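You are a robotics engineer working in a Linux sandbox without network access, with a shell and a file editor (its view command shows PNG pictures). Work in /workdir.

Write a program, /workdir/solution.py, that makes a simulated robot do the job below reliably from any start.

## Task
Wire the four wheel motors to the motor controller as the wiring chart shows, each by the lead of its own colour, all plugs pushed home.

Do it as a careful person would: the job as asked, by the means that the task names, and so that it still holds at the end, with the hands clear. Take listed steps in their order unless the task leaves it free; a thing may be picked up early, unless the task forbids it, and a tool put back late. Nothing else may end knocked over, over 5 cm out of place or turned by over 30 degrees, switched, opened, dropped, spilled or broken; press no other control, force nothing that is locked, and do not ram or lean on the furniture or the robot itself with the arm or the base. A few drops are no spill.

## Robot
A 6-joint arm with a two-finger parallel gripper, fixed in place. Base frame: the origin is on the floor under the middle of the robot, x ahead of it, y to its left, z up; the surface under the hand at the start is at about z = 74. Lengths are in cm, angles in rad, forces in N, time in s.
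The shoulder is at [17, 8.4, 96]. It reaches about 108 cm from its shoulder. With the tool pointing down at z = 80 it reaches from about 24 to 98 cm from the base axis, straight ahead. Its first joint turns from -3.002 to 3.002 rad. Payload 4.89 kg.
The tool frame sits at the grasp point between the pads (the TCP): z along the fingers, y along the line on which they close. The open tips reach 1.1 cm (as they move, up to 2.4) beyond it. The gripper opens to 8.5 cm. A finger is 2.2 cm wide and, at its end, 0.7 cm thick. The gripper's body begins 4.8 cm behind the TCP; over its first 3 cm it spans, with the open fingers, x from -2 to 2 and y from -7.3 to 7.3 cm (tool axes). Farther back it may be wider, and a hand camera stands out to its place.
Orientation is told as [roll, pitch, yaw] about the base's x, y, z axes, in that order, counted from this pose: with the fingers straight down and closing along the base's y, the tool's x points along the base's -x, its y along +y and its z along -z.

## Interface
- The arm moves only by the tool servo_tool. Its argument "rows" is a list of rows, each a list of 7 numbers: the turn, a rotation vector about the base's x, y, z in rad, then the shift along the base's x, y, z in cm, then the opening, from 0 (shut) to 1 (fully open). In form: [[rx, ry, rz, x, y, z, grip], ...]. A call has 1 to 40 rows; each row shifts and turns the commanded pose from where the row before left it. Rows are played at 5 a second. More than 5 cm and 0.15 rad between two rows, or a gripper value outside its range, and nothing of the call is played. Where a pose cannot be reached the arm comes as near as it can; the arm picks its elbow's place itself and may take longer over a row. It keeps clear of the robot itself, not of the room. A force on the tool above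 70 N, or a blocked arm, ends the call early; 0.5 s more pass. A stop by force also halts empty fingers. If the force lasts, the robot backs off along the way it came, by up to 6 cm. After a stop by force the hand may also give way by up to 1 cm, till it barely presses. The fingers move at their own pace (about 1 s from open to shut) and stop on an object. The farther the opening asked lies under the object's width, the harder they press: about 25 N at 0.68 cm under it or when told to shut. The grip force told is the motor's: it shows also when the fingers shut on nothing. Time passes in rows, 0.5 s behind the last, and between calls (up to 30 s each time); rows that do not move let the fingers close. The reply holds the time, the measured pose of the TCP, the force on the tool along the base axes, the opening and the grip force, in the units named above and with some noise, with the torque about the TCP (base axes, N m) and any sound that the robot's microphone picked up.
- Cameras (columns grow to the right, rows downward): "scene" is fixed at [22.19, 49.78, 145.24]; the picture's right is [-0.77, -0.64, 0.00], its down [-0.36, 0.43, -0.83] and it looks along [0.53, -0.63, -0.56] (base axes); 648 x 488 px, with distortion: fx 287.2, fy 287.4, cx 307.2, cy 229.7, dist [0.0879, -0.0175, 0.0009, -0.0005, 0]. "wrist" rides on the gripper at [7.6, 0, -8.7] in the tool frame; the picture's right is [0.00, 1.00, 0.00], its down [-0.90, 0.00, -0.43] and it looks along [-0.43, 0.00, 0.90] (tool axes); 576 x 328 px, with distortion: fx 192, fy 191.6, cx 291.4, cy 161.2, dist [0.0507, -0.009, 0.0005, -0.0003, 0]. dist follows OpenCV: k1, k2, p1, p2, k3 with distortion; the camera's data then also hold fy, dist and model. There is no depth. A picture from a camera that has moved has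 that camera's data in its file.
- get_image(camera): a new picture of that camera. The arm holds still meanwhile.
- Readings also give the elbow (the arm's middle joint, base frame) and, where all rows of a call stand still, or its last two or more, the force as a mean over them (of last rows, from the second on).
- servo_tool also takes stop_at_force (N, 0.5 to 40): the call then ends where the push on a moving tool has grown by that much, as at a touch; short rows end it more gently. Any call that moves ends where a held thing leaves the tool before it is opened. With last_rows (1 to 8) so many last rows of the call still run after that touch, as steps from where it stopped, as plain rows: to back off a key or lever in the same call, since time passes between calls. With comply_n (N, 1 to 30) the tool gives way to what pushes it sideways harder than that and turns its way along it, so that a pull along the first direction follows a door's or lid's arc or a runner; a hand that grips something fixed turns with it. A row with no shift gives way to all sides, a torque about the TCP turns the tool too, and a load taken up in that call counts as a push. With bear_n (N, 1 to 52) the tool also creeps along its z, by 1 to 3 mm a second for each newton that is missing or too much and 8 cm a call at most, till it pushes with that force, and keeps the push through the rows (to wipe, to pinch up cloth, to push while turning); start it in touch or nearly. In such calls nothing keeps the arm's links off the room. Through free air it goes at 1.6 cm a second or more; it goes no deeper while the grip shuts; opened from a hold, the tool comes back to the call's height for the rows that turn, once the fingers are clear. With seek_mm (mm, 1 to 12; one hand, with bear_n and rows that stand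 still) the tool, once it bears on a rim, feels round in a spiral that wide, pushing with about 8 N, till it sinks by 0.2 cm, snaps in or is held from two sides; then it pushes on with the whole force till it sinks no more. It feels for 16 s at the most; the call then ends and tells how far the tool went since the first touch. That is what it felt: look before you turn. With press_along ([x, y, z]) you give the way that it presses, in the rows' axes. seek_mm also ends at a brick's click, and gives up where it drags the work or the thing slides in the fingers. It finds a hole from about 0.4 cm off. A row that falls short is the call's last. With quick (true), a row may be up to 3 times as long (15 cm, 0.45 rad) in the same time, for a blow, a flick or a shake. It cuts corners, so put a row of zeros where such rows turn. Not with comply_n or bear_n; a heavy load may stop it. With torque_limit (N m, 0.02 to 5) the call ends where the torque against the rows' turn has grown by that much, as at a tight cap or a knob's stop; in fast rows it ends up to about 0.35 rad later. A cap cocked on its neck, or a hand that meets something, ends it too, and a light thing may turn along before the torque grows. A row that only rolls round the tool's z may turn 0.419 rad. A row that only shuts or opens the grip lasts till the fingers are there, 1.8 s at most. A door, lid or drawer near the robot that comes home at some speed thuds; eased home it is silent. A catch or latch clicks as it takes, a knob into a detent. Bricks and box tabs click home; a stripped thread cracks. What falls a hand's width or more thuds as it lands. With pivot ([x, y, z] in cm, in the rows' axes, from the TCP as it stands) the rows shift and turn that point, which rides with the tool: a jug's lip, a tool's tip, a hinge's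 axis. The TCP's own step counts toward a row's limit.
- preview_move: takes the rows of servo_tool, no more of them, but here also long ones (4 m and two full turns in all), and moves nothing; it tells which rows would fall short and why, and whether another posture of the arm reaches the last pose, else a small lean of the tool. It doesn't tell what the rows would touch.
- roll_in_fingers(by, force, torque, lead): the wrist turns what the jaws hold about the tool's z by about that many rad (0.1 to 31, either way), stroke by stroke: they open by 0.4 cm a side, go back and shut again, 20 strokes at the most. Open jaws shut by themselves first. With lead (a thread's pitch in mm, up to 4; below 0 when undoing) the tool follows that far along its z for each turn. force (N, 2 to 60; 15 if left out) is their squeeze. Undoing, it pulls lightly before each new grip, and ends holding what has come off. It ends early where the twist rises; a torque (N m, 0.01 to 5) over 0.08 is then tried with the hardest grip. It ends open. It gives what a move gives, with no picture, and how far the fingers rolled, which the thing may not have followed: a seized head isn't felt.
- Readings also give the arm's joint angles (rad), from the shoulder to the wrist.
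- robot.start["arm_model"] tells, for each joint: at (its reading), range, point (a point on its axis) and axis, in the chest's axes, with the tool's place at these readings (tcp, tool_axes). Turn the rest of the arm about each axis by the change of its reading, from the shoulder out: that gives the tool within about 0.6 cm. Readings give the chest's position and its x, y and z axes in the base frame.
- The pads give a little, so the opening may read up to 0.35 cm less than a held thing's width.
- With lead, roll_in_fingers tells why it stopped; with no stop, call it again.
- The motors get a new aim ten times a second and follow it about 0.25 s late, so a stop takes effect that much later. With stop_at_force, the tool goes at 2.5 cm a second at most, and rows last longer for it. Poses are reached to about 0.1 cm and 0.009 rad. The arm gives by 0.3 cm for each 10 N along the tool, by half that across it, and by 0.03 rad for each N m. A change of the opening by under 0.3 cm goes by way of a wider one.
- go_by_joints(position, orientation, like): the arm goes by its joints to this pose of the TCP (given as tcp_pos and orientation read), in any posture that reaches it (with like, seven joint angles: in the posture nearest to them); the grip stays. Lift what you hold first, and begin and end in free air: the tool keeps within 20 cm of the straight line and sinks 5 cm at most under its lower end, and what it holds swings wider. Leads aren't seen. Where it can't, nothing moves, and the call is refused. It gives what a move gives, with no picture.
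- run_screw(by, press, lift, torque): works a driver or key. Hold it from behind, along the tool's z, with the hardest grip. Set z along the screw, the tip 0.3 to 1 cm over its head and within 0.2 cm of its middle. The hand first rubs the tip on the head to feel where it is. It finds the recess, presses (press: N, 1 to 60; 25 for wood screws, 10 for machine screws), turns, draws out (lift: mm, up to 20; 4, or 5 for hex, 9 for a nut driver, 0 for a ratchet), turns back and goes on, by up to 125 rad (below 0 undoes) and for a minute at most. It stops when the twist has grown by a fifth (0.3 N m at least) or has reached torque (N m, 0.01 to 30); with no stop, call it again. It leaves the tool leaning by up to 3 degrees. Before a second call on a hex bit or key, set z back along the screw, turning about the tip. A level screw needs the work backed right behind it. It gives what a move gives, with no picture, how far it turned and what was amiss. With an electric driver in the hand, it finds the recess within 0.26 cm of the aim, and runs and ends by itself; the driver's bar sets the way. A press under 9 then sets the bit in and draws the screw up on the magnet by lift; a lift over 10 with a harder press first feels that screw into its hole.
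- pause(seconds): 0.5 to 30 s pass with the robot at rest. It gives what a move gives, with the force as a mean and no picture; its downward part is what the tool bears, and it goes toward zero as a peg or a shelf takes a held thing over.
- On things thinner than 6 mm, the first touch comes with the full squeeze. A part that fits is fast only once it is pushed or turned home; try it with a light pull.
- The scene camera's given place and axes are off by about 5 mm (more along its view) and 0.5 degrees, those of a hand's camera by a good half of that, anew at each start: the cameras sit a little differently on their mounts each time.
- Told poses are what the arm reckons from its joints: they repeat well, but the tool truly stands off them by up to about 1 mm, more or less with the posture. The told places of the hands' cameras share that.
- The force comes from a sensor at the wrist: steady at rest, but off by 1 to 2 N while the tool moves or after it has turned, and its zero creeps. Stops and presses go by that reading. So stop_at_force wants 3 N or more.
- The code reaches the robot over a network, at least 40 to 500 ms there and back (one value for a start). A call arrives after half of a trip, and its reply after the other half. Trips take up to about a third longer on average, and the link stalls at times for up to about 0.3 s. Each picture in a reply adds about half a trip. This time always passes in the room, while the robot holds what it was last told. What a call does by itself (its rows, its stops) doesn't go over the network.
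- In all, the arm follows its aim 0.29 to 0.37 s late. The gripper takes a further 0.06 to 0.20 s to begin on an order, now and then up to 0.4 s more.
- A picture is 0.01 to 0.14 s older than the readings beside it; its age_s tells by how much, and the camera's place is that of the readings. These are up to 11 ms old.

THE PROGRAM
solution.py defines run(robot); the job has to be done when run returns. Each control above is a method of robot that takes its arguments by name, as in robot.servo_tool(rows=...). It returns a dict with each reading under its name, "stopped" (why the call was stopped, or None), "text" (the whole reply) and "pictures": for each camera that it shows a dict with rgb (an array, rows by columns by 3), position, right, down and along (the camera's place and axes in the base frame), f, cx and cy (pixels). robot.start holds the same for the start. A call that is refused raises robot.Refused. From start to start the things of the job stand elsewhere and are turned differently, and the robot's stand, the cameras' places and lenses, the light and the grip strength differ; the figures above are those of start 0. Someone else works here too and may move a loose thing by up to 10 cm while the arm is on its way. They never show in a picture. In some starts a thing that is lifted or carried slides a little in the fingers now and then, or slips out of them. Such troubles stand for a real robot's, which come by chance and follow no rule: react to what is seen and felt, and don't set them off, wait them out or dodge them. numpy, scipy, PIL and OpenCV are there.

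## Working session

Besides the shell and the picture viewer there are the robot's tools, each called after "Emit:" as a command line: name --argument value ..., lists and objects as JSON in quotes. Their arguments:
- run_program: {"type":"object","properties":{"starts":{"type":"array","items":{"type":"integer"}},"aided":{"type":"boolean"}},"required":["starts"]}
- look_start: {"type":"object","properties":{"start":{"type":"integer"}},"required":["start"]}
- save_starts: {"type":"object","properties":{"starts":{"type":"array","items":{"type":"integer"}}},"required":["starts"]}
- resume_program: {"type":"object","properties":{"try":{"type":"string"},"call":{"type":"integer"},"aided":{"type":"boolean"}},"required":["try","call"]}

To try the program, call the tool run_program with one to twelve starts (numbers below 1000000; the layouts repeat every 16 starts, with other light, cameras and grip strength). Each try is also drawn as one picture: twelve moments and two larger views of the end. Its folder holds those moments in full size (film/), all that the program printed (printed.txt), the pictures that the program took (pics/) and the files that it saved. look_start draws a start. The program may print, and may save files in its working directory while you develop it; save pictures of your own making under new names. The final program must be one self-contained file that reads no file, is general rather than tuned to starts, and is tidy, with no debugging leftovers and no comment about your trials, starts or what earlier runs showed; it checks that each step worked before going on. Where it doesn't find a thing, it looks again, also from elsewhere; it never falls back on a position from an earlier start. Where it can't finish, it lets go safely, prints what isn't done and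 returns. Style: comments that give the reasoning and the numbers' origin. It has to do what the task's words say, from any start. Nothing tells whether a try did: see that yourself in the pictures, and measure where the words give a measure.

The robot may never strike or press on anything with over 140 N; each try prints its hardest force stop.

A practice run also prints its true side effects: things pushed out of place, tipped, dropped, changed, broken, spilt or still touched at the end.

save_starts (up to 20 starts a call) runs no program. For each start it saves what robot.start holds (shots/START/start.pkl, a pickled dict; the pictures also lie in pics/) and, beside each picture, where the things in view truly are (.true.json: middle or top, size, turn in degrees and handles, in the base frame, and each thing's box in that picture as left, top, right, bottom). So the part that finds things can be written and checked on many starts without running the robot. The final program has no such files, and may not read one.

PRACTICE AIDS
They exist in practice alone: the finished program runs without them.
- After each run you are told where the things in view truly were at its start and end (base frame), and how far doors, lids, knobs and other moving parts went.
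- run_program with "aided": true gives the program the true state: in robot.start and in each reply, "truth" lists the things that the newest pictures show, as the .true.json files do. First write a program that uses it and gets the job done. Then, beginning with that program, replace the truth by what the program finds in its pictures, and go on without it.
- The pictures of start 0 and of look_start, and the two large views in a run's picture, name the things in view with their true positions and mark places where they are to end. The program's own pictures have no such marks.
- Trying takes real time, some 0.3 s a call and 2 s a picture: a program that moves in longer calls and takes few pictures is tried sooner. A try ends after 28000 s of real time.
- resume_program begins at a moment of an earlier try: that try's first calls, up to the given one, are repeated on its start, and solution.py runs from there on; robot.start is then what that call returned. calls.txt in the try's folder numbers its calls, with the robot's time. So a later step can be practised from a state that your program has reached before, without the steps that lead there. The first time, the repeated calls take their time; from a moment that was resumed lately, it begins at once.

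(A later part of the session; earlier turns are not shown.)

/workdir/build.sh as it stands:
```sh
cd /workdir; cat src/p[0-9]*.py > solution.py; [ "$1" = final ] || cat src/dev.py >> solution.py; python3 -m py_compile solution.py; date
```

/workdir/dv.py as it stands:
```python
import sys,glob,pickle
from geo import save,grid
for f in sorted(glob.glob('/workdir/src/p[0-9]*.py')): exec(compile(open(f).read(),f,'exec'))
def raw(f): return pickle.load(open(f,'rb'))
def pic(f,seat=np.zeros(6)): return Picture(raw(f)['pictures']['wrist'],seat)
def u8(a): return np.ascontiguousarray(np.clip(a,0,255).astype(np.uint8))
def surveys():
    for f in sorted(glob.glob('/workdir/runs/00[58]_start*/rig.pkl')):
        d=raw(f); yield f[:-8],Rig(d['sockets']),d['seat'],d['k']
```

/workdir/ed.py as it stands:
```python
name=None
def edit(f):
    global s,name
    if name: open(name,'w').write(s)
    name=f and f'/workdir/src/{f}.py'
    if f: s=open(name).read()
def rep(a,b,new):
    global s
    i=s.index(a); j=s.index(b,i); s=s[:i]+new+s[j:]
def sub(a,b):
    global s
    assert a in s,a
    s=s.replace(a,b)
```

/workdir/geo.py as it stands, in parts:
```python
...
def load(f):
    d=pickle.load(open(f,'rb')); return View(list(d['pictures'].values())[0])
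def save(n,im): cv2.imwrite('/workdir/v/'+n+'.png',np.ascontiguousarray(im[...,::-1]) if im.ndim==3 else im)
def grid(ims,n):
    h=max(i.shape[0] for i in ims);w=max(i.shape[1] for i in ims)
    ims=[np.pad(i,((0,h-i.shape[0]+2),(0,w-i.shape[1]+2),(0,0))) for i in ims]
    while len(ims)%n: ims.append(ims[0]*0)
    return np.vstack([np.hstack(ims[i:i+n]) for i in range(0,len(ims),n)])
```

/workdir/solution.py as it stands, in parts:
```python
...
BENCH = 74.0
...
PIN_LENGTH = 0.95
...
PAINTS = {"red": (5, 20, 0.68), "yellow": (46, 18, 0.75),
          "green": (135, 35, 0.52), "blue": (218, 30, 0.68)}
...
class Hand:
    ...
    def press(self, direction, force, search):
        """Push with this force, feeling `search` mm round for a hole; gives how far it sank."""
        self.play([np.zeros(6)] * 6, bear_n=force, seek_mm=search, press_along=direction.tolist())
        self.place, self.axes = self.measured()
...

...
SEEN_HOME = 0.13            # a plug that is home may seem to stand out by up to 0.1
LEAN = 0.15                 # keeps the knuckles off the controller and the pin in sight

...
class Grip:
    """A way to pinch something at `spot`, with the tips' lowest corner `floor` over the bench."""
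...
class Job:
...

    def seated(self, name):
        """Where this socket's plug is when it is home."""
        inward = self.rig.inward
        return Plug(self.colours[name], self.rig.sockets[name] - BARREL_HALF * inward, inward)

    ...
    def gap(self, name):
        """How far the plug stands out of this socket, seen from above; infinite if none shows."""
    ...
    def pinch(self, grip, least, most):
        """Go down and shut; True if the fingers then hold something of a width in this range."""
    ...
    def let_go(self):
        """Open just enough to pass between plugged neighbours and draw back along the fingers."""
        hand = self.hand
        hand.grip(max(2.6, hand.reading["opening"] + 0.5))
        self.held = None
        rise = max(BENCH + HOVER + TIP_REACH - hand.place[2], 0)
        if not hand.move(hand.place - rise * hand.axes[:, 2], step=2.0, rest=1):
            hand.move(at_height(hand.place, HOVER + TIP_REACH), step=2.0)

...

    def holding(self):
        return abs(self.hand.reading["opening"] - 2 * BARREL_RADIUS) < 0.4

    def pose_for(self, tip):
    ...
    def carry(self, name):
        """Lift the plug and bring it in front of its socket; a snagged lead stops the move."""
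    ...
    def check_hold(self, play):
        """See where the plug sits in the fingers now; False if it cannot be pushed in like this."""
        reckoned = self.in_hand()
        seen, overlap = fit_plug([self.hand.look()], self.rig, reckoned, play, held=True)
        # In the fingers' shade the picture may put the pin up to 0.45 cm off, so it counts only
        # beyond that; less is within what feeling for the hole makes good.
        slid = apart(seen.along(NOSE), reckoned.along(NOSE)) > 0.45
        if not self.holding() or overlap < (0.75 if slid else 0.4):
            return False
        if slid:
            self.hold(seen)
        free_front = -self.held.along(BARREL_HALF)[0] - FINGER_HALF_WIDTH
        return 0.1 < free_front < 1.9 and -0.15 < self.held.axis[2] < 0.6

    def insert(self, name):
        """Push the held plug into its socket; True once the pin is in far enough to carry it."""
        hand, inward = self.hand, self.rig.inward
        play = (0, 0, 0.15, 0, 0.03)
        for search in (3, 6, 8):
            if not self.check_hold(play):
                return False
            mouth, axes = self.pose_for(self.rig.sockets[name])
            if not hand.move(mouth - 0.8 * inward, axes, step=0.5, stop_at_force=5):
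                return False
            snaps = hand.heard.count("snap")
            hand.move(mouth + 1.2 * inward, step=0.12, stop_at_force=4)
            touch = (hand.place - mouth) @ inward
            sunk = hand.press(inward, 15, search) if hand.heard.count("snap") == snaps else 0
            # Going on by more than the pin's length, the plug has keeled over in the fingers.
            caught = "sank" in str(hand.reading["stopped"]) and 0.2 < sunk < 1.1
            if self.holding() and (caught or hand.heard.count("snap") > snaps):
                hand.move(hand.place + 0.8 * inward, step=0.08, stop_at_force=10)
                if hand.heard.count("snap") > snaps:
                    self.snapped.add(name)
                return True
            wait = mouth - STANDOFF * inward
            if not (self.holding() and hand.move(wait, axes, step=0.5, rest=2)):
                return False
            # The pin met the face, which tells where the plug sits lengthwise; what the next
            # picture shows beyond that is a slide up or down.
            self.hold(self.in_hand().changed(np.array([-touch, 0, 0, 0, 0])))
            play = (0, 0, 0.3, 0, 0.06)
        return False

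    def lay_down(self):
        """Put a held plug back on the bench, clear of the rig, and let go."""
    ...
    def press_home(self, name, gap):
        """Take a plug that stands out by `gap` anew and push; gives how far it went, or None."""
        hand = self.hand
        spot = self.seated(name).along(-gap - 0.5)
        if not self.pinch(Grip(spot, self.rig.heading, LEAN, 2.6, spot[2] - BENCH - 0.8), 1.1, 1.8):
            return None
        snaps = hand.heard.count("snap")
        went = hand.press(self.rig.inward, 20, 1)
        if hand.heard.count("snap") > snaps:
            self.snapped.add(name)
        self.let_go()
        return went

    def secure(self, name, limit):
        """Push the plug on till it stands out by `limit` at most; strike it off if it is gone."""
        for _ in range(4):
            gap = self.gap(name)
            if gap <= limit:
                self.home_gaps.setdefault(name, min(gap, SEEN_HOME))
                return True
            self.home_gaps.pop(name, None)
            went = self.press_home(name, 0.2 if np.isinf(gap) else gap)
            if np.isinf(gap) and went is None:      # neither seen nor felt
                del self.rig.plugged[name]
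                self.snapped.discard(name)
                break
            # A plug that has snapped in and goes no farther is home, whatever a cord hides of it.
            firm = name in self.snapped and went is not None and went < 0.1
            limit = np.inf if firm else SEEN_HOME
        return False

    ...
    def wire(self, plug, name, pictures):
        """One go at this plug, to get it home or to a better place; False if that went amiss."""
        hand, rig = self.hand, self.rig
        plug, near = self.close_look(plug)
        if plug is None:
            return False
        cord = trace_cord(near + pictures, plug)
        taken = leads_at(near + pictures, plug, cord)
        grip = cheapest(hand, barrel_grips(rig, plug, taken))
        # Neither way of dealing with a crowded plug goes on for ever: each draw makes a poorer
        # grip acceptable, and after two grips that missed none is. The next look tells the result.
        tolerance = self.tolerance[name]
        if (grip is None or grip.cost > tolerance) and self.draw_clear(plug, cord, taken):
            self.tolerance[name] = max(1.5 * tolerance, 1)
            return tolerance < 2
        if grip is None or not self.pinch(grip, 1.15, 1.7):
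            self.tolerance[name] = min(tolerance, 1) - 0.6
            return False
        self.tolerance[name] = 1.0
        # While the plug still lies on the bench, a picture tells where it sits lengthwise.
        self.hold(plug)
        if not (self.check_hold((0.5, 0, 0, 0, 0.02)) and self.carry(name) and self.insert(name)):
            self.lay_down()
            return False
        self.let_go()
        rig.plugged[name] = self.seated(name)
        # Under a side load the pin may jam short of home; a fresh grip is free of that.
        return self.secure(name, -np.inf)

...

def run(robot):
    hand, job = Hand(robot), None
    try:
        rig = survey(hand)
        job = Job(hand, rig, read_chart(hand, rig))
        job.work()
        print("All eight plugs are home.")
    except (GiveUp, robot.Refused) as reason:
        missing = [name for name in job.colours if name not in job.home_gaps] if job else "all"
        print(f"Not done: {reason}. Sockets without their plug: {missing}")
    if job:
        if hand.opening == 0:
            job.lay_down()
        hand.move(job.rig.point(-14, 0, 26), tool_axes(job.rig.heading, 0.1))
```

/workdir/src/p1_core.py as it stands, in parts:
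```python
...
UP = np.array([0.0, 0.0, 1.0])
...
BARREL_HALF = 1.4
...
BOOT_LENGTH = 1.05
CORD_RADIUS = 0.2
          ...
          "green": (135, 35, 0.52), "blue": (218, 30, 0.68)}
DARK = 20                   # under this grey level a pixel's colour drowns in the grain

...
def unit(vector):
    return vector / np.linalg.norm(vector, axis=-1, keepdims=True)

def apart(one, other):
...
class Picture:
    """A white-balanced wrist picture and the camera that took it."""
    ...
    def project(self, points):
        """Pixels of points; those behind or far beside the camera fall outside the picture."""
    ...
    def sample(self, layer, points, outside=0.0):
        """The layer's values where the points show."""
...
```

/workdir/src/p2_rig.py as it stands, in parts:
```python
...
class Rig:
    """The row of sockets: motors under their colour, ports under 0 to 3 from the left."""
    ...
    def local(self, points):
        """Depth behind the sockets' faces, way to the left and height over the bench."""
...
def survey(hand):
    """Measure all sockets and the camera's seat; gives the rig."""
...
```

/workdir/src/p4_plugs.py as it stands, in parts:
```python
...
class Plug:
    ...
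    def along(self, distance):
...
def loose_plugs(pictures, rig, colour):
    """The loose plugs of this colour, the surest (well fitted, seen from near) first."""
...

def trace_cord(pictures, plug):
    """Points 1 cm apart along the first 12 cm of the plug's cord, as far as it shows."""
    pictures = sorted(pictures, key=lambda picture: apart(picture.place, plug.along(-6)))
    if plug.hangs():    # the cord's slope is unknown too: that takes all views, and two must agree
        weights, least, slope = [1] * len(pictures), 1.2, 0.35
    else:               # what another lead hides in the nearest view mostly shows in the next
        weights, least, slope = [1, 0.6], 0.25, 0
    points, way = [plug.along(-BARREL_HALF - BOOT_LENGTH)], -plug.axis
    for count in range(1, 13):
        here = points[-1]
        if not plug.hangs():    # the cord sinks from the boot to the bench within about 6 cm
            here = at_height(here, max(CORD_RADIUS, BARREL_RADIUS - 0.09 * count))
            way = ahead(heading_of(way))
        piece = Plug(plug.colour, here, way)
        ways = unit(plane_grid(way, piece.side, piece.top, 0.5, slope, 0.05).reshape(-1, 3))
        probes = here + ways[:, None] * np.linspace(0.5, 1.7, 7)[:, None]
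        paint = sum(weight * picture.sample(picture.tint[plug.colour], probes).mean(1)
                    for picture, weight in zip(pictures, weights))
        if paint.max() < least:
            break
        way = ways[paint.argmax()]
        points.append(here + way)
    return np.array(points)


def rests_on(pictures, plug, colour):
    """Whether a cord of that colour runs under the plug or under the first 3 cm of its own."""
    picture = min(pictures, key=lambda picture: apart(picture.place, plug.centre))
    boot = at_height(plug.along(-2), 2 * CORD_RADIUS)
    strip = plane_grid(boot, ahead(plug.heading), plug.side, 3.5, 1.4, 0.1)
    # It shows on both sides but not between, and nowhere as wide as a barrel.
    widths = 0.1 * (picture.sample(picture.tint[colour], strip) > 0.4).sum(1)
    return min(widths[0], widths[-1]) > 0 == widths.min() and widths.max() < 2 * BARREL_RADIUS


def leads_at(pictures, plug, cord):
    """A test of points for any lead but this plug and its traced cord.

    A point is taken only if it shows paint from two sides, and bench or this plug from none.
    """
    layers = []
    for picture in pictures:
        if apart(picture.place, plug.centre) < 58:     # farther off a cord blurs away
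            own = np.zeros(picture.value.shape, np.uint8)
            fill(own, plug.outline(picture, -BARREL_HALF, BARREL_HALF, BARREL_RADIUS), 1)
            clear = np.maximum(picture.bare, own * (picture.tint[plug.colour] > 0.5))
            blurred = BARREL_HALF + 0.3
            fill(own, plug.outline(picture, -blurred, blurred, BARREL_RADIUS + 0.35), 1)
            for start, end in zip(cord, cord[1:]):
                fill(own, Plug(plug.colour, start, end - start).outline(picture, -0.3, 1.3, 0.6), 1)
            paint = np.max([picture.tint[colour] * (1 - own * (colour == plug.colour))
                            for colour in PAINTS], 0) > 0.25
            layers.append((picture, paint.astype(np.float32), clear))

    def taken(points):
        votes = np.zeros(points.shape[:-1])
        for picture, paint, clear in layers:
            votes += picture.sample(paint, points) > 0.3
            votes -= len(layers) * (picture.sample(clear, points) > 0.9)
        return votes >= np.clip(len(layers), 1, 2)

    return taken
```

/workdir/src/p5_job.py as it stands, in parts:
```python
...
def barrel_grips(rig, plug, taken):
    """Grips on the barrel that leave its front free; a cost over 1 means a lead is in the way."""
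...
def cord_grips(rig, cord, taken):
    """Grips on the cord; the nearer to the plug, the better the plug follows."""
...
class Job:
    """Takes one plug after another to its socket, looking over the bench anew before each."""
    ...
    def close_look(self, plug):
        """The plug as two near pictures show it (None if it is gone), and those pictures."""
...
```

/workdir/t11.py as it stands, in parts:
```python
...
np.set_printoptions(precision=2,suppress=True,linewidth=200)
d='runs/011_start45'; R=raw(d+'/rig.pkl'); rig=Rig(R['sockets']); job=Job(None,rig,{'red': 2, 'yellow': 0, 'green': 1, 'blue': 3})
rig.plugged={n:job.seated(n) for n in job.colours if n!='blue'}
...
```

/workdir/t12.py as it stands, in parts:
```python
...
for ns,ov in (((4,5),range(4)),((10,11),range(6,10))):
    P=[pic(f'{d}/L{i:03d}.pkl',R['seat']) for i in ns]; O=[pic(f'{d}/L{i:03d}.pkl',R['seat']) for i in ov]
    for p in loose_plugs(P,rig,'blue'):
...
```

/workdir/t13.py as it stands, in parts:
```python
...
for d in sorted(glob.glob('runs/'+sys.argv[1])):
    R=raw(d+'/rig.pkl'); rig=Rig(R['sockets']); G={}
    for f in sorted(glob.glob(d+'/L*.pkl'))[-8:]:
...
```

```bash
cd /workdir && cat > e.py <<'EOF'
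from ed import *
edit('p5_job')
sub('''            if np.isinf(gap) and went is None:      # neither seen nor felt
''','''            # A plug that the fingers do not find counts only if it was both heard and seen.
            if went is None and (np.isinf(gap) or name not in self.snapped):
''')
rep('''        if not (self.check_hold((0.5, 0, 0, 0, 0.02))''','''        rig.plugged[name] = self.seated(name)''','''        arrived = self.check_hold((0.5, 0, 0, 0, 0.02)) and self.carry(name)
        if arrived and self.insert(name):
            self.let_go()
        else:
            self.lay_down()
            # A plug that left the fingers at its socket may have stayed in it.
            if not arrived or self.gap(name) > PIN_LENGTH:
                return False
''')
sub('''        if not self.pinch(Grip(spot, self.rig.heading, LEAN, 2.6, spot[2] - BENCH - 0.8), 1.1, 1.8):
''','''        grip = Grip(spot, self.rig.heading, LEAN, NARROW, spot[2] - BENCH - 0.8)
        if not self.pinch(grip, 1.1, 1.8):
''')
sub('max(2.6, hand.reading','max(NARROW, hand.reading')
sub('''LEAN = 0.15 ''','''NARROW = 2.6                # this opening clears a barrel and passes between plugged neighbours
LEAN = 0.15 ''')
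sub('"""Open just enough to pass between plugged neighbours and draw back along the fingers."""','"""Open a little and draw back along the fingers to above the rig."""')
sub('''    def holding(self):
''','''    def holding(self):
        """Whether a barrel is in the fingers; the opening may read 0.35 cm less than its width."""
''')
sub('''        free_front = -self.held''','''        # The barrel's face has to stand out of the pads, and the hand to lean away from the rig.
        free_front = -self.held''')
sub('''            sunk = hand.press(inward, 15''','''            # A socket grips its pin with about 8 N; twice that leaves room for friction.
            sunk = hand.press(inward, 15''')
sub('''    def seated(self, name):''','''    def undone(self):
        """The sockets not known to have their plug home, in words."""
        names = [name for name in self.colours if name not in self.home_gaps]
        return [f"{name} motor" if name in PAINTS else f"port {name + 1}" for name in names]

    def seated(self, name):''')
rep('''        missing = [name for''','''    if job:
        if hand.opening''','''        missing = ", ".join(job.undone()) if job else "all"
        print(f"Not done: {reason}. Sockets whose plug is not home: {missing or 'none known'}.")
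''')
sub('''def run(robot):
''','''def run(robot):
    """Do the job; however that ends, the hand is left empty and high above the bench."""
''')
edit(None)
EOF
python3 e.py; sh build.sh final; awk 'length>100' solution.py; cp solution.py final_a.py; python3 - <<'EOF'
import ast,re,builtins
s=open('/workdir/solution.py').read(); t=ast.parse(s)
defs={n.name for n in ast.walk(t) if isinstance(n,(ast.FunctionDef,ast.ClassDef))}|{n.id for n in ast.walk(t) if isinstance(n,ast.Name) and isinstance(n.ctx,ast.Store)}|{n.arg for n in ast.walk(t) if isinstance(n,ast.arg)}
print('unused',[d for d in defs if len(re.findall(r'\b'+d+r'\b',s))<2])
print('undefined',{n.id for n in ast.walk(t) if isinstance(n,ast.Name)}-defs-set(dir(builtins)))
print(len(s.split('\n')), re.findall(r'.*\b(?:trial|start \d|earlier|truth|open\(|pickle)\b.*',s))
EOF
```

```text
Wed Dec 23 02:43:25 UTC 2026
unused []
undefined {'itertools', 'cv2', 'ndimage', 'least_squares', 'np', 'Rotation', 'reason'}
1341 []
```

Emit:
run_program --starts '[1600,2401,3202,4003,4804,5605,6406,7207]'

```text
start 1600: the program ran to its end; ended at 962 s after 440 calls; force stops 0; side effects: none; picture: runs/016_start1600/film.png
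truly, at the start (base frame, cm): red motor lead middle [58.7, -16.9, 74.3]; red plug middle [76.3, -10.9, 74.8], turned -122.0 degrees; red plug middle [60.8, -35.5, 74.7], turned -122.0 degrees; yellow motor lead middle [72.0, -13.0, 74.3]; yellow plug middle [84.2, -16.4, 74.7], turned -154.0 degrees; yellow plug middle [67.0, -24.7, 74.7], turned -154.0 degrees; green motor lead middle [26.5, -65.0, 74.4]; green plug middle [33.0, -75.6, 74.7], turned -98.0 degrees; green plug middle [36.4, -57.0, 74.8], turned -98.0 degrees; blue motor lead middle [28.1, -64.2, 74.3]; blue plug middle [30.7, -83.1, 74.7], turned -127.0 degrees; blue plug middle [45.2, -58.0, 74.7], turned -120.0 degrees
truly, at the end (base frame, cm): red motor lead middle [59.5, -30.7, 76.3]; red plug middle [78.4, -26.1, 80.1], turned -135.0 degrees; red plug middle [54.9, -49.6, 79.5], turned -135.0 degrees; yellow motor lead middle [59.2, -33.1, 77.1]; yellow plug middle [69.2, -35.3, 80.0], turned -135.0 degrees; yellow plug middle [61.2, -43.2, 79.5], turned -135.0 degrees; green motor lead middle [45.4, -47.9, 78.2]; green plug middle [43.8, -60.7, 80.0], turned -136.0 degrees; green plug middle [58.1, -46.4, 79.5], turned -135.0 degrees; blue motor lead middle [34.9, -52.9, 76.5]; blue plug middle [34.6, -69.9, 80.0], turned -135.0 degrees; blue plug middle [51.7, -52.7, 79.5], turned -135.0 degrees
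All eight plugs are home.

start 2401: the program ran to its end; ended at 858 s after 466 calls; force stops 0; side effects: none; picture: runs/016_start2401/film.png
truly, at the start (base frame, cm): red motor lead middle [55.9, -16.7, 74.3]; red plug middle [73.7, -11.5, 74.7], turned -125.0 degrees; red plug middle [57.1, -35.3, 74.7], turned -125.0 degrees; yellow motor lead middle [77.4, -13.4, 74.3]; yellow plug middle [89.7, -14.7, 74.7], turned -146.0 degrees; yellow plug middle [73.9, -25.5, 74.7], turned -146.0 degrees; green motor lead middle [24.5, -48.5, 74.3]; green plug middle [24.5, -61.1, 74.7], turned -131.0 degrees; green plug middle [37.0, -46.8, 74.7], turned -131.0 degrees; blue motor lead middle [21.9, -47.7, 74.3]; blue plug middle [22.8, -66.2, 74.7], turned -126.0 degrees; blue plug middle [39.8, -42.7, 74.7], turned -126.0 degrees
truly, at the end (base frame, cm): red motor lead middle [59.6, -23.6, 76.3]; red plug middle [78.4, -19.0, 80.0], turned -135.0 degrees; red plug middle [54.9, -42.5, 79.5], turned -135.0 degrees; yellow motor lead middle [59.1, -25.7, 78.4]; yellow plug middle [69.2, -28.2, 80.1], turned -135.0 degrees; yellow plug middle [61.2, -36.1, 79.5], turned -135.0 degrees; green motor lead middle [45.2, -40.8, 78.7]; green plug middle [43.7, -53.6, 80.1], turned -136.0 degrees; green plug middle [58.1, -39.3, 79.5], turned -135.0 degrees; blue motor lead middle [34.8, -45.8, 76.5]; blue plug middle [34.5, -62.8, 80.1], turned -135.0 degrees; blue plug middle [51.7, -45.7, 79.5], turned -135.0 degrees
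All eight plugs are home.

start 3202: the program ran to its end; ended at 893 s after 494 calls; force stops 0; side effects: none; picture: runs/016_start3202/film.png
truly, at the start (base frame, cm): red motor lead middle [60.0, -13.5, 74.3]; red plug middle [78.6, -14.5, 74.7], turned -144.0 degrees; red plug middle [55.0, -31.5, 74.7], turned -144.0 degrees; yellow motor lead middle [55.3, -10.1, 74.4]; yellow plug middle [67.9, -10.7, 74.8], turned -141.0 degrees; yellow plug middle [53.1, -22.6, 74.8], turned -142.0 degrees; green motor lead middle [25.8, -63.2, 74.3]; green plug middle [37.0, -57.2, 74.7], turned -111.0 degrees; blue motor lead middle [17.5, -42.0, 74.2]; blue plug middle [17.5, -60.6, 74.7], turned -129.0 degrees; blue plug middle [35.6, -38.1, 74.7], turned -129.0 degrees
truly, at the end (base frame, cm): red motor lead middle [56.1, -20.0, 76.3]; red plug middle [74.9, -15.5, 80.1], turned -135.0 degrees; red plug middle [51.3, -39.0, 79.5], turned -135.0 degrees; yellow motor lead middle [55.3, -22.2, 78.2]; yellow plug middle [65.7, -24.6, 80.0], turned -135.0 degrees; yellow plug middle [57.7, -32.6, 79.5], turned -135.0 degrees; green motor lead middle [41.7, -37.2, 78.8]; green plug middle [40.2, -50.1, 80.1], turned -136.0 degrees; green plug middle [54.5, -35.8, 79.5], turned -135.0 degrees; blue motor lead middle [31.4, -42.2, 76.5]; blue plug middle [31.0, -59.3, 80.1], turned -135.0 degrees; blue plug middle [48.2, -42.2, 79.5], turned -135.0 degrees
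All eight plugs are home.

start 4003: the program ran to its end; ended at 1495 s after 1161 calls; force stops 0; side effects: none; picture: runs/016_start4003/film.png
truly, at the start (base frame, cm): red motor lead middle [47.9, -15.4, 73.7]; red plug middle [65.9, -19.6, 74.7], turned -154.0 degrees; red plug middle [39.9, -32.0, 74.7], turned -154.0 degrees; yellow motor lead middle [62.7, -16.6, 74.3]; yellow plug middle [75.2, -18.1, 74.7], turned -146.0 degrees; yellow plug middle [59.5, -28.8, 74.7], turned -146.0 degrees; green motor lead middle [21.1, -52.4, 74.3]; green plug middle [14.2, -63.0, 74.7], turned -164.0 degrees; green plug middle [32.5, -57.9, 74.7], turned -164.0 degrees; blue motor lead middle [15.1, -50.1, 74.0]; blue plug middle [19.8, -68.1, 74.7], turned -114.0 degrees; blue plug middle [31.7, -41.7, 74.7], turned -114.0 degrees
truly, at the end (base frame, cm): red motor lead middle [44.1, -33.7, 76.0]; red plug middle [60.9, -32.6, 75.0], turned -127.0 degrees; red plug middle [47.8, -49.6, 79.5], turned -135.0 degrees; yellow motor lead middle [52.2, -32.8, 77.4]; yellow plug middle [62.1, -35.3, 80.0], turned -135.0 degrees; yellow plug middle [54.1, -43.2, 79.5], turned -135.0 degrees; green motor lead middle [38.2, -47.9, 78.4]; green plug middle [36.7, -60.7, 80.0], turned -135.0 degrees; green plug middle [51.0, -46.4, 79.5], turned -135.0 degrees; blue motor lead middle [27.5, -53.1, 76.7]; blue plug middle [27.5, -69.9, 80.0], turned -135.0 degrees; blue plug middle [44.6, -52.8, 79.6], turned -135.0 degrees
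Not done: six goes a plug were not enough. Sockets whose plug is not home: red motor.

start 4804: the program ran to its end; ended at 966 s after 501 calls; force stops 0; side effects: none; picture: runs/016_start4804/film.png
truly, at the start (base frame, cm): red motor lead middle [58.8, -24.7, 74.3]; red plug middle [77.4, -24.2, 74.7], turned -140.0 degrees; red plug middle [55.3, -43.0, 74.7], turned -140.0 degrees; yellow motor lead middle [63.4, -28.5, 74.3]; yellow plug middle [75.7, -31.2, 74.7], turned -151.0 degrees; yellow plug middle [59.1, -40.4, 74.7], turned -151.0 degrees; green motor lead middle [25.1, -61.0, 74.3]; green plug middle [29.5, -72.8, 74.7], turned -111.0 degrees; green plug middle [36.2, -55.0, 74.7], turned -111.0 degrees; blue motor lead middle [21.2, -55.2, 74.3]; blue plug middle [21.6, -73.8, 74.7], turned -128.0 degrees; blue plug middle [39.3, -50.9, 74.7], turned -128.0 degrees
truly, at the end (base frame, cm): red motor lead middle [52.6, -37.7, 76.3]; red plug middle [71.3, -33.1, 80.0], turned -135.0 degrees; red plug middle [47.8, -56.6, 79.5], turned -135.0 degrees; yellow motor lead middle [51.7, -39.9, 78.3]; yellow plug middle [62.1, -42.3, 80.1], turned -135.0 degrees; yellow plug middle [54.2, -50.3, 79.5], turned -134.0 degrees; green motor lead middle [41.9, -59.4, 82.6]; green plug middle [36.7, -67.8, 80.0], turned -136.0 degrees; green plug middle [51.0, -53.5, 79.5], turned -135.0 degrees; blue motor lead middle [27.5, -60.2, 76.5]; blue plug middle [27.5, -77.0, 80.0], turned -135.0 degrees; blue plug middle [44.6, -59.8, 79.6], turned -135.0 degrees
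All eight plugs are home.

start 5605: the program ran to its end; ended at 893 s after 460 calls; force stops 0; side effects: none; picture: runs/016_start5605/film.png
truly, at the start (base frame, cm): red motor lead middle [56.8, -5.6, 73.2]; red plug middle [74.8, -2.1, 74.7], turned -130.0 degrees; red plug middle [56.3, -23.9, 74.7], turned -130.0 degrees; yellow motor lead middle [77.9, -13.2, 74.3]; yellow plug middle [90.5, -12.2, 74.7], turned -134.0 degrees; yellow plug middle [77.2, -25.8, 74.7], turned -134.0 degrees; green motor lead middle [24.2, -42.1, 74.3]; green plug middle [26.2, -54.1, 74.7], turned -117.0 degrees; green plug middle [36.7, -38.6, 74.7], turned -120.0 degrees; blue motor lead middle [24.7, -39.2, 73.7]; blue plug middle [14.8, -55.3, 74.7], turned -169.0 degrees; blue plug middle [42.1, -45.8, 74.7], turned -159.0 degrees
truly, at the end (base frame, cm): red motor lead middle [59.4, -23.7, 76.4]; red plug middle [78.4, -19.0, 80.0], turned -135.0 degrees; red plug middle [54.9, -42.5, 79.5], turned -135.0 degrees; yellow motor lead middle [58.8, -25.8, 78.2]; yellow plug middle [69.2, -28.2, 80.1], turned -135.0 degrees; yellow plug middle [61.2, -36.2, 79.5], turned -135.0 degrees; green motor lead middle [45.2, -40.8, 78.6]; green plug middle [43.7, -53.7, 80.0], turned -135.0 degrees; green plug middle [58.1, -39.3, 79.5], turned -135.0 degrees; blue motor lead middle [34.9, -45.7, 76.4]; blue plug middle [34.6, -62.8, 80.0], turned -135.0 degrees; blue plug middle [51.7, -45.7, 79.5], turned -135.0 degrees
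All eight plugs are home.

start 6406: the program ran to its end; ended at 954 s after 471 calls; force stops 0; side effects: none; picture: runs/016_start6406/film.png
truly, at the start (base frame, cm): red motor lead middle [52.3, -11.4, 74.3]; red plug middle [70.8, -13.3, 74.7], turned -147.0 degrees; red plug middle [46.5, -29.0, 74.7], turned -147.0 degrees; yellow motor lead middle [52.7, -19.7, 74.3]; yellow plug middle [64.1, -14.3, 74.7], turned -114.0 degrees; yellow plug middle [56.5, -31.7, 74.7], turned -114.0 degrees; green motor lead middle [21.3, -35.0, 74.2]; green plug middle [20.9, -47.6, 74.8], turned -133.0 degrees; green plug middle [33.9, -33.8, 74.7], turned -133.0 degrees; blue motor lead middle [25.3, -46.5, 74.3]; blue plug middle [30.0, -65.2, 74.7], turned -116.0 degrees; blue plug middle [42.9, -39.3, 74.7], turned -116.0 degrees
truly, at the end (base frame, cm): red motor lead middle [56.0, -20.1, 76.4]; red plug middle [74.8, -15.5, 80.1], turned -134.0 degrees; red plug middle [51.3, -39.0, 79.5], turned -135.0 degrees; yellow motor lead middle [55.3, -22.3, 78.2]; yellow plug middle [65.7, -24.6, 80.1], turned -135.0 degrees; yellow plug middle [57.7, -32.6, 79.5], turned -135.0 degrees; green motor lead middle [41.7, -37.3, 78.6]; green plug middle [40.2, -50.1, 80.1], turned -135.0 degrees; green plug middle [54.5, -35.8, 79.5], turned -135.0 degrees; blue motor lead middle [30.9, -41.4, 76.8]; blue plug middle [31.0, -59.3, 80.1], turned -135.0 degrees; blue plug middle [48.2, -42.1, 79.5], turned -135.0 degrees
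All eight plugs are home.

start 7207: the program ran to its end; ended at 890 s after 475 calls; force stops 0; side effects: none; picture: runs/016_start7207/film.png
truly, at the start (base frame, cm): red motor lead middle [55.6, -5.3, 74.3]; red plug middle [73.9, -1.8, 74.7], turned -130.0 degrees; red plug middle [55.0, -23.9, 74.7], turned -130.0 degrees; yellow motor lead middle [66.3, -8.8, 74.3]; yellow plug middle [78.9, -7.7, 74.7], turned -134.0 degrees; yellow plug middle [65.8, -21.5, 74.7], turned -134.0 degrees; green motor lead middle [34.1, -35.5, 74.3]; green plug middle [25.9, -45.1, 74.7], turned -172.0 degrees; green plug middle [44.7, -42.4, 74.7], turned -172.0 degrees; blue motor lead middle [16.9, -45.9, 74.3]; blue plug middle [20.4, -64.2, 74.7], turned -118.0 degrees; blue plug middle [34.1, -38.7, 74.8], turned -118.0 degrees
truly, at the end (base frame, cm): red motor lead middle [55.9, -20.1, 76.3]; red plug middle [74.9, -15.5, 80.0], turned -135.0 degrees; red plug middle [51.4, -39.0, 79.5], turned -136.0 degrees; yellow motor lead middle [55.3, -22.2, 78.1]; yellow plug middle [65.7, -24.6, 80.0], turned -135.0 degrees; yellow plug middle [57.7, -32.6, 79.5], turned -135.0 degrees; green motor lead middle [41.8, -37.4, 78.3]; green plug middle [40.2, -50.1, 80.1], turned -136.0 degrees; green plug middle [54.5, -35.8, 79.5], turned -135.0 degrees; blue motor lead middle [31.3, -42.3, 76.6]; blue plug middle [31.0, -59.3, 80.0], turned -135.0 degrees; blue plug middle [48.2, -42.1, 79.5], turned -135.0 degrees
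All eight plugs are home.
```

```bash
cd /workdir && ls runs/016_start4003/pics | wc -l; ls runs/016_start4003/pics | tail -14 | tr '\n' ' '; cat runs/016_start4003/pics/$(ls runs/016_start4003/pics | grep json | tail -1); cat > m3.py <<'EOF'
import sys,glob,cv2,numpy as np
from geo import save,grid
F=sorted(glob.glob(f'runs/{sys.argv[1]}/pics/*wrist.png'),key=lambda f:int(f.split('/')[-1].split('_')[0]))
ims=[]
k=float(sys.argv[3]) if len(sys.argv)>3 else .9; n=int(sys.argv[4]) if len(sys.argv)>4 else 3
for i in map(int,sys.argv[2].split(',')):
    im=cv2.resize(np.ascontiguousarray(cv2.imread(F[i])[::-1,::-1,::-1]),None,fx=k,fy=k,interpolation=cv2.INTER_CUBIC)
    cv2.putText(im,F[i].split('/')[-1][:-10],(3,im.shape[0]-6),0,.5,(255,0,255),1); ims.append(im)
save('a',grid(ims,n)); print(len(F))
EOF
python3 m3.py 016_start4003 -6,-5,-4,-3,-2,-1
```

```text
678
980_wrist.json 980_wrist.png 983_wrist.json 983_wrist.png 986_wrist.json 986_wrist.png 989_wrist.json 989_wrist.png 992_wrist.json 992_wrist.png 995_wrist.json 995_wrist.png 999_wrist.json 999_wrist.png {"position": [60.38, -3.84, 105.96], "right": [0.7132, 0.701, -0.0004], "down": [0.6012, -0.6114, 0.5146], "along": [0.3604, -0.3673, -0.8574], "f": 192.0, "cx": 291.4, "cy": 161.2, "fy": 191.6, "dist": [0.0507, -0.009, 0.0005, -0.0003, 0], "model": "radial", "age_s": 0.033}338
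```

View /workdir/v/a.png

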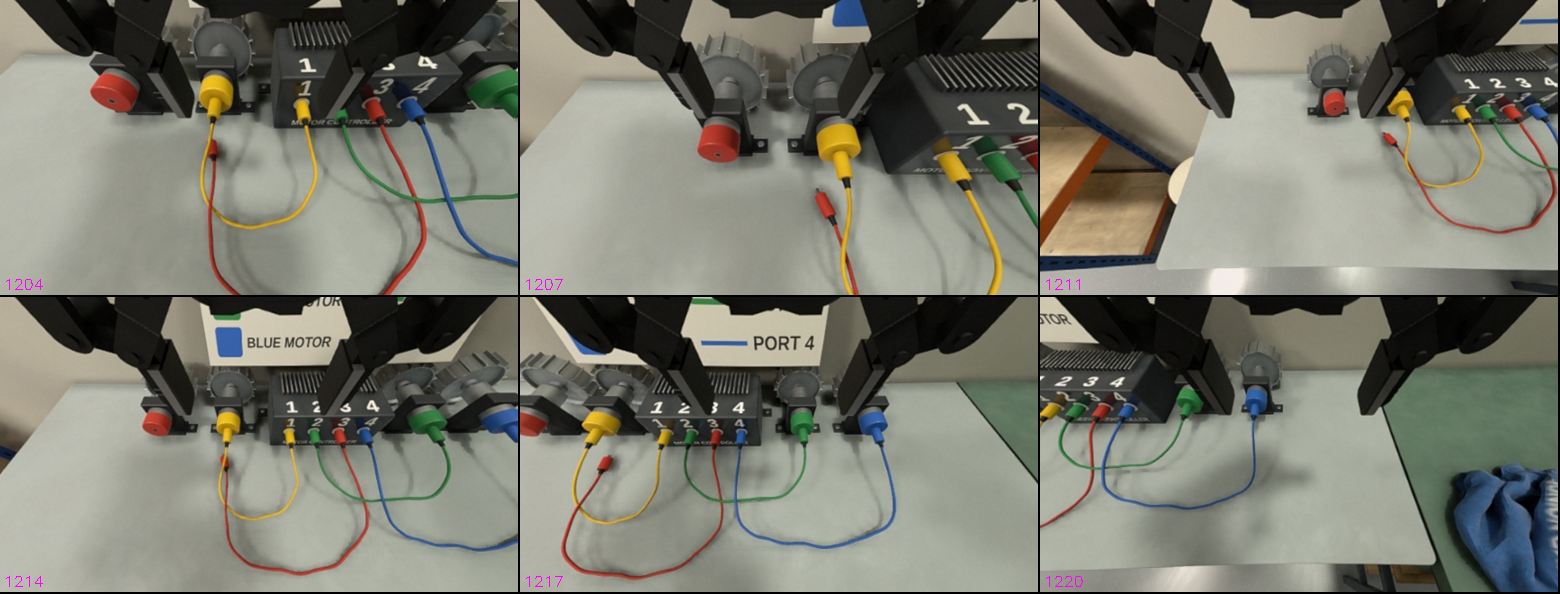

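```bash
cd /workdir && cat > rp.py <<'EOF'
from dv import *
import json,os
np.set_printoptions(precision=2,suppress=True,linewidth=200)
def files(run): return sorted(glob.glob(f'runs/{run}/pics/*wrist.png'),key=lambda f:int(f.split('/')[-1].split('_')[0]))[1:]
def png(f,seat): d=json.load(open(f[:-3]+'json')); d['rgb']=cv2.imread(f)[...,::-1]; return Picture(d,seat)
def replay(run):
    F=files(run); p=f'v/{run}_rig.pkl'
    if not os.path.exists(p):
        class H(Hand):
            def __init__(s): s.k=0; s.seat=np.zeros(6); s.place=png(F[0],s.seat).place
            def can_reach(s,p): return True
            def look_from(s,*a): s.k+=1; return png(F[s.k-1],s.seat)
        h=H(); r=survey(h); pickle.dump(dict(sockets=r.sockets,seat=h.seat),open(p,'wb'))
    R=raw(p); rig=Rig(R['sockets']); return rig,Job(None,rig,dict(red=2,yellow=0,green=1,blue=3)),lambda ns:[png(F[i],R['seat']) for i in ns]
EOF
cat > t14.py <<'EOF'
from rp import *
rig,job,L=replay('016_start4003'); rig.plugged={n:job.seated(n) for n in job.colours if n!='red'}
N=L([-6,-5]); O=L(range(-4,0)); print('true',rig.local(np.array([60.9,-32.6,75.0])))
sh=lambda p:(rig.local(p.centre),np.degrees([p.heading-rig.heading,np.arcsin(p.axis[2])]))
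for P in (O,N): print([sh(p) for p in loose_plugs(P,rig,'red')])
it=iter(N); job.look_down=lambda *a:next(it)
p,_=job.close_look(loose_plugs(O,rig,'red')[0]); print(sh(p))
c=trace_cord(N+O,p); tk=leads_at(N+O,p,c); print(rig.local(c).round(1).tolist())
print([round(float(g.cost),1) for g in barrel_grips(rig,p,tk)]); print([(rig.local(g.spot).round(1).tolist(),round(float(g.cost),1)) for g in sorted(cord_grips(rig,c,tk),key=lambda g:g.cost)[:5]])
EOF
python3 t14.py; python3 m3.py 016_start4003 76,86,91,96,97,101 .9 3
```

```text
true [-4.17 19.05  1.  ]
[(array([-4.13, 18.86,  0.75]), array([26.9,  0. ]))]
[(array([-4.13, 18.98,  0.75]), array([19.96,  0.  ]))]
(array([-4.15, 18.99,  0.75]), array([18.35,  0.  ]))
[[-6.5, 18.2, 0.8], [-7.5, 18.0, 0.7], [-8.4, 18.2, 0.6], [-9.4, 18.3, 0.5], [-10.4, 18.4, 0.4], [-11.4, 18.4, 0.3], [-12.4, 18.4, 0.2], [-13.4, 18.3, 0.2], [-14.4, 18.1, 0.2], [-15.4, 17.9, 0.2], [-16.4, 17.7, 0.2], [-17.3, 17.5, 0.2], [-18.2, 17.0, 0.2]]
[]
[([-16.4, 17.7, 0.2], 3.9), ([-17.3, 17.5, 0.2], 3.9), ([-16.4, 17.7, 0.2], 4.0), ([-17.3, 17.5, 0.2], 4.1), ([-15.4, 17.9, 0.2], 4.2)]
338
```

View /workdir/v/a.png

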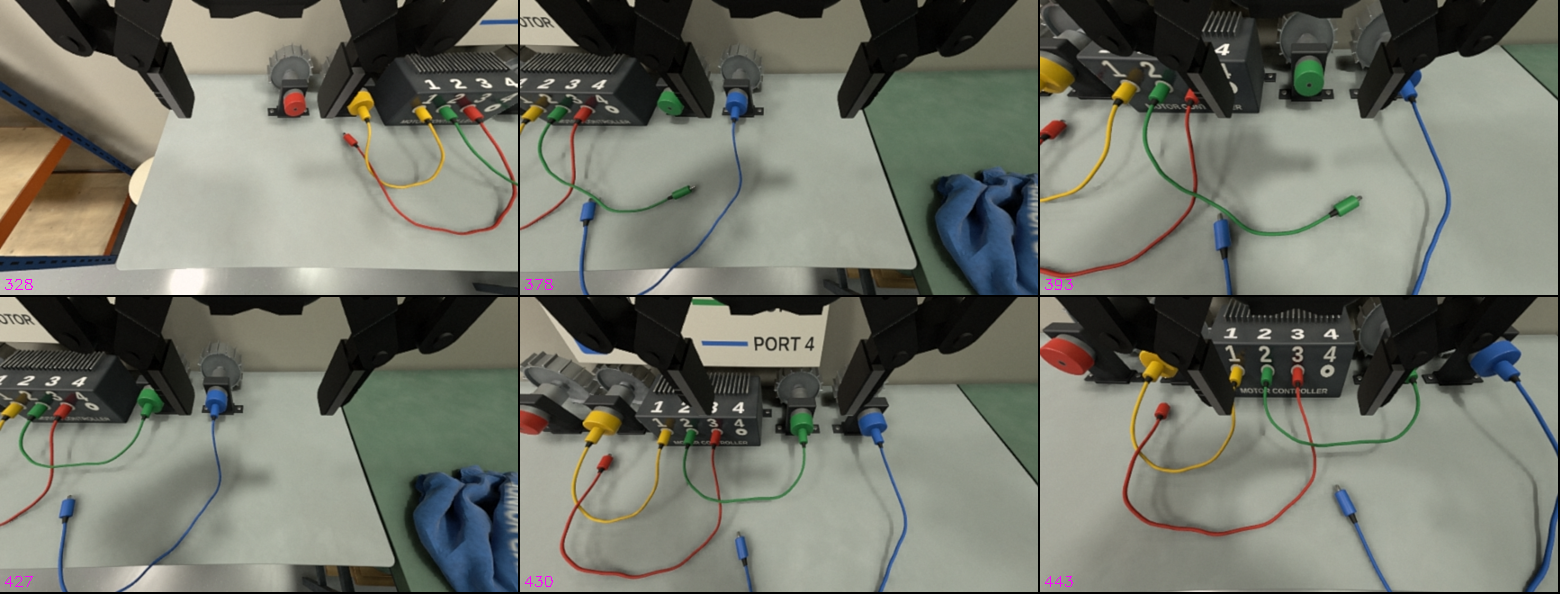

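```bash
cd /workdir && python3 m3.py 016_start4003 17,27,38,48,50,53,58,62,66 .8 3
```

```text
338
```

View /workdir/v/a.png

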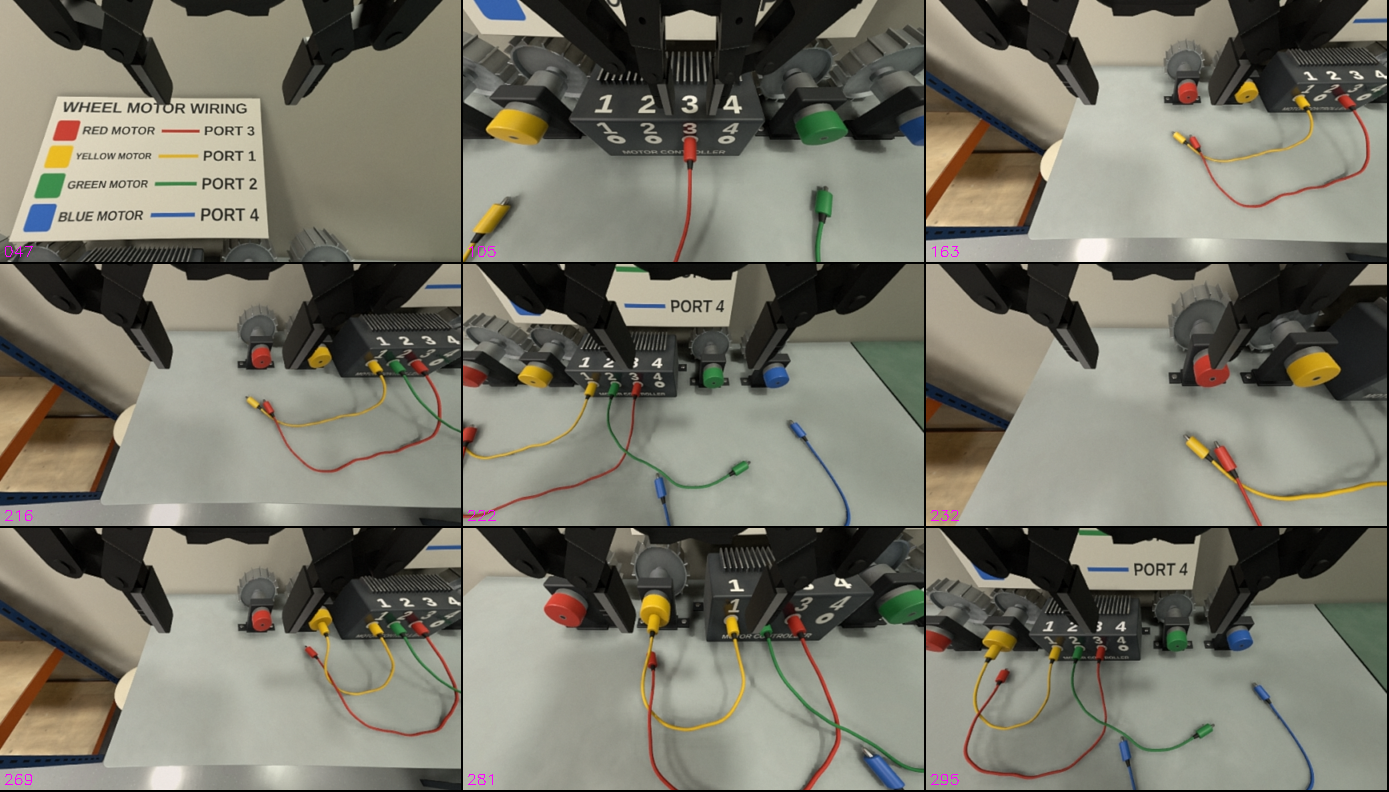

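```bash
cd /workdir && cp -r src src_bak16 && cat > e.py <<'EOF'
from ed import *
edit('p4_plugs')
rep('def trace_cord','def leads_at','''def trace_cord(pictures, plug):
    """Points 1 cm apart along the first 24 cm of the plug's cord, as far as it shows.

    The cord may rise over other leads, so it is followed in space (beam search): each step keeps
    the courses that meet most paint and least bare bench in all views.
    """
    layers = [(picture, np.minimum(picture.tint[plug.colour], 0.8) - 0.4 * picture.bare)
              for picture in pictures if apart(picture.place, plug.centre) < CORD_SIGHT]
    bends = np.mgrid[-0.48:0.48:13j, -0.3:0.3:5j].reshape(2, -1).T      # to the side, and up
    courses = plug.along(np.array([[1, 0]]) - BARREL_HALF - BOOT_LENGTH)
    gains = np.zeros((1, 1))
    for _ in range(24):
        last, way = courses[:, -1:], courses[:, -1] - courses[:, -2]
        side = unit(np.cross(UP, way))
        ends = last + unit(way[:, None] + bends @ np.stack([side, np.cross(way, side)], 1))
        ends[..., 2] = np.maximum(ends[..., 2], BENCH + CORD_RADIUS)
        probes = np.array([ends, (last + ends) / 2])
        gain = sum(picture.sample(layer, probes).mean(0) for picture, layer in layers)
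        # Where the views leave it open, a cord runs straight and low.
        gain = gain - bends ** 2 @ [1, 3] - 0.03 * (ends[..., 2] - BENCH)
        order = np.argsort(-(gains.sum(1)[:, None] + gain), axis=None)
        course, bend = np.unravel_index(order[:30], gain.shape)
        courses = np.concatenate([courses[course], ends[course, bend, None]], 1)
        gains = np.c_[gains[course], gain[course, bend]]
    return courses[0, 1:np.argmax(np.cumsum(gains[0] - 0.25)) + 2]


def rests_on(pictures, plug, cord, other, other_cord):
    """Whether the plug, or the first 6 cm of its cord, lies across the other plug's cord."""
    tail = np.vstack([plug.along([1, 0, -1]), cord[:7]])
    tail = ndimage.zoom(tail, (6, 1), order=1)
    crossing = tail[apart(tail[:, None], other_cord).min(1) < 1.0]
    # Where it is on top, the other's colour does not show.
    picture = min(pictures, key=lambda picture: apart(picture.place, plug.centre))
    return len(crossing) > 0 and picture.sample(picture.tint[other.colour], crossing).max() < 0.3


''')
sub('''plug.centre) < 58:     # farther off a cord blurs away''','''plug.centre) < CORD_SIGHT:''')
edit('p1_core')
sub('''DARK = 20 ''','''CORD_SIGHT = 58.0           # farther off a cord covers little more than a pixel and blurs away
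DARK = 20 ''')
edit(None)
EOF
python3 e.py; cat > t15.py <<'EOF'
from rp import *
import time
ims=[]
def show(rig,P,cols,k,n={}):
    im=u8(cv2.resize(P[k].rgb,None,fx=1.4,fy=1.4,interpolation=cv2.INTER_CUBIC)); C={}
    for col in cols:
        for p in loose_plugs(P,rig,col):
            t=time.time(); c=C[p]=trace_cord(P,p); print(col[0],rig.local(p.centre)[:2].round(),len(c),' '.join('%.1f'%z for z in c[::2,2]-74),'%.2fs'%(time.time()-t))
            for q in P[k].project(c): cv2.circle(im,tuple(np.round((q+.5)*1.4-.5).astype(int)),1,(255,255,255),-1)
    print('   rests',[(a.colour,b.colour) for a in C for b in C if a.colour!=b.colour and rests_on(P,a,C[a],b,C[b])])
    ims.append(im[::-1,::-1].copy())
rig,job,L=replay('016_start4003'); rig.plugged={n:job.seated(n) for n in job.colours if n!='red'}
show(rig,L(range(-6,0)),['red'],0)
rig.plugged={n:job.seated(n) for n in (0,1,2)}
show(rig,L(range(48,52)),PAINTS,1)
d='runs/011_start45'; R=raw(d+'/rig.pkl'); rig=Rig(R['sockets']); job.rig=rig
rig.plugged={n:job.seated(n) for n in job.colours if n not in('blue','green','red')}
show(rig,[pic(f'{d}/L{i:03d}.pkl',R['seat']) for i in range(67,71)],('blue','green','red'),2)
rig.plugged={n:job.seated(n) for n in job.colours if n!='blue'}
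show(rig,[pic(f'runs/012_start45/L{i:03d}.pkl',R['seat']) for i in range(6)],['blue'],4)
save('a',grid(ims,2))
EOF
python3 t15.py
```

```text
r [-4. 19.] 25 0.8 1.6 2.2 2.4 2.5 2.4 2.2 1.7 1.2 0.9 0.6 0.3 0.2 0.04s
   rests []
r [-9. 30.] 25 0.8 0.2 0.2 0.2 0.2 0.2 0.2 0.2 0.2 0.2 0.2 0.2 0.2 0.03s
y [-8. 33.] 25 0.8 0.3 0.2 0.2 0.2 0.3 0.6 1.1 1.7 2.2 2.8 3.3 3.9 0.03s
g [-15. -22.] 25 0.8 0.3 0.2 0.2 0.2 0.5 0.8 1.3 1.9 2.5 3.0 3.5 4.1 0.03s
b [-18.  -8.] 11 0.8 0.3 0.2 0.2 0.2 0.2 0.03s
b [ -8. -35.] 25 0.8 0.3 0.2 0.2 0.2 0.2 0.2 0.2 0.2 0.2 0.2 0.2 0.2 0.02s
   rests [('red', 'yellow')]
b [-11. -19.] 25 0.8 0.5 0.2 0.2 0.2 0.2 0.2 0.2 0.2 0.2 0.2 0.2 0.2 0.02s
g [ -9. -24.] 25 0.8 0.5 0.2 0.2 0.3 0.8 1.3 1.9 2.5 2.9 3.4 4.0 4.5 0.03s
r [-15.  39.] 25 0.8 0.3 0.2 0.2 0.2 0.2 0.2 0.2 0.2 0.2 0.2 0.2 0.2 0.02s
   rests [('blue', 'green'), ('green', 'blue')]
b [ -5. -16.] 25 5.7 6.2 6.3 6.2 5.8 5.3 4.5 3.3 2.3 1.6 1.0 0.3 0.2 0.04s
   rests []
```

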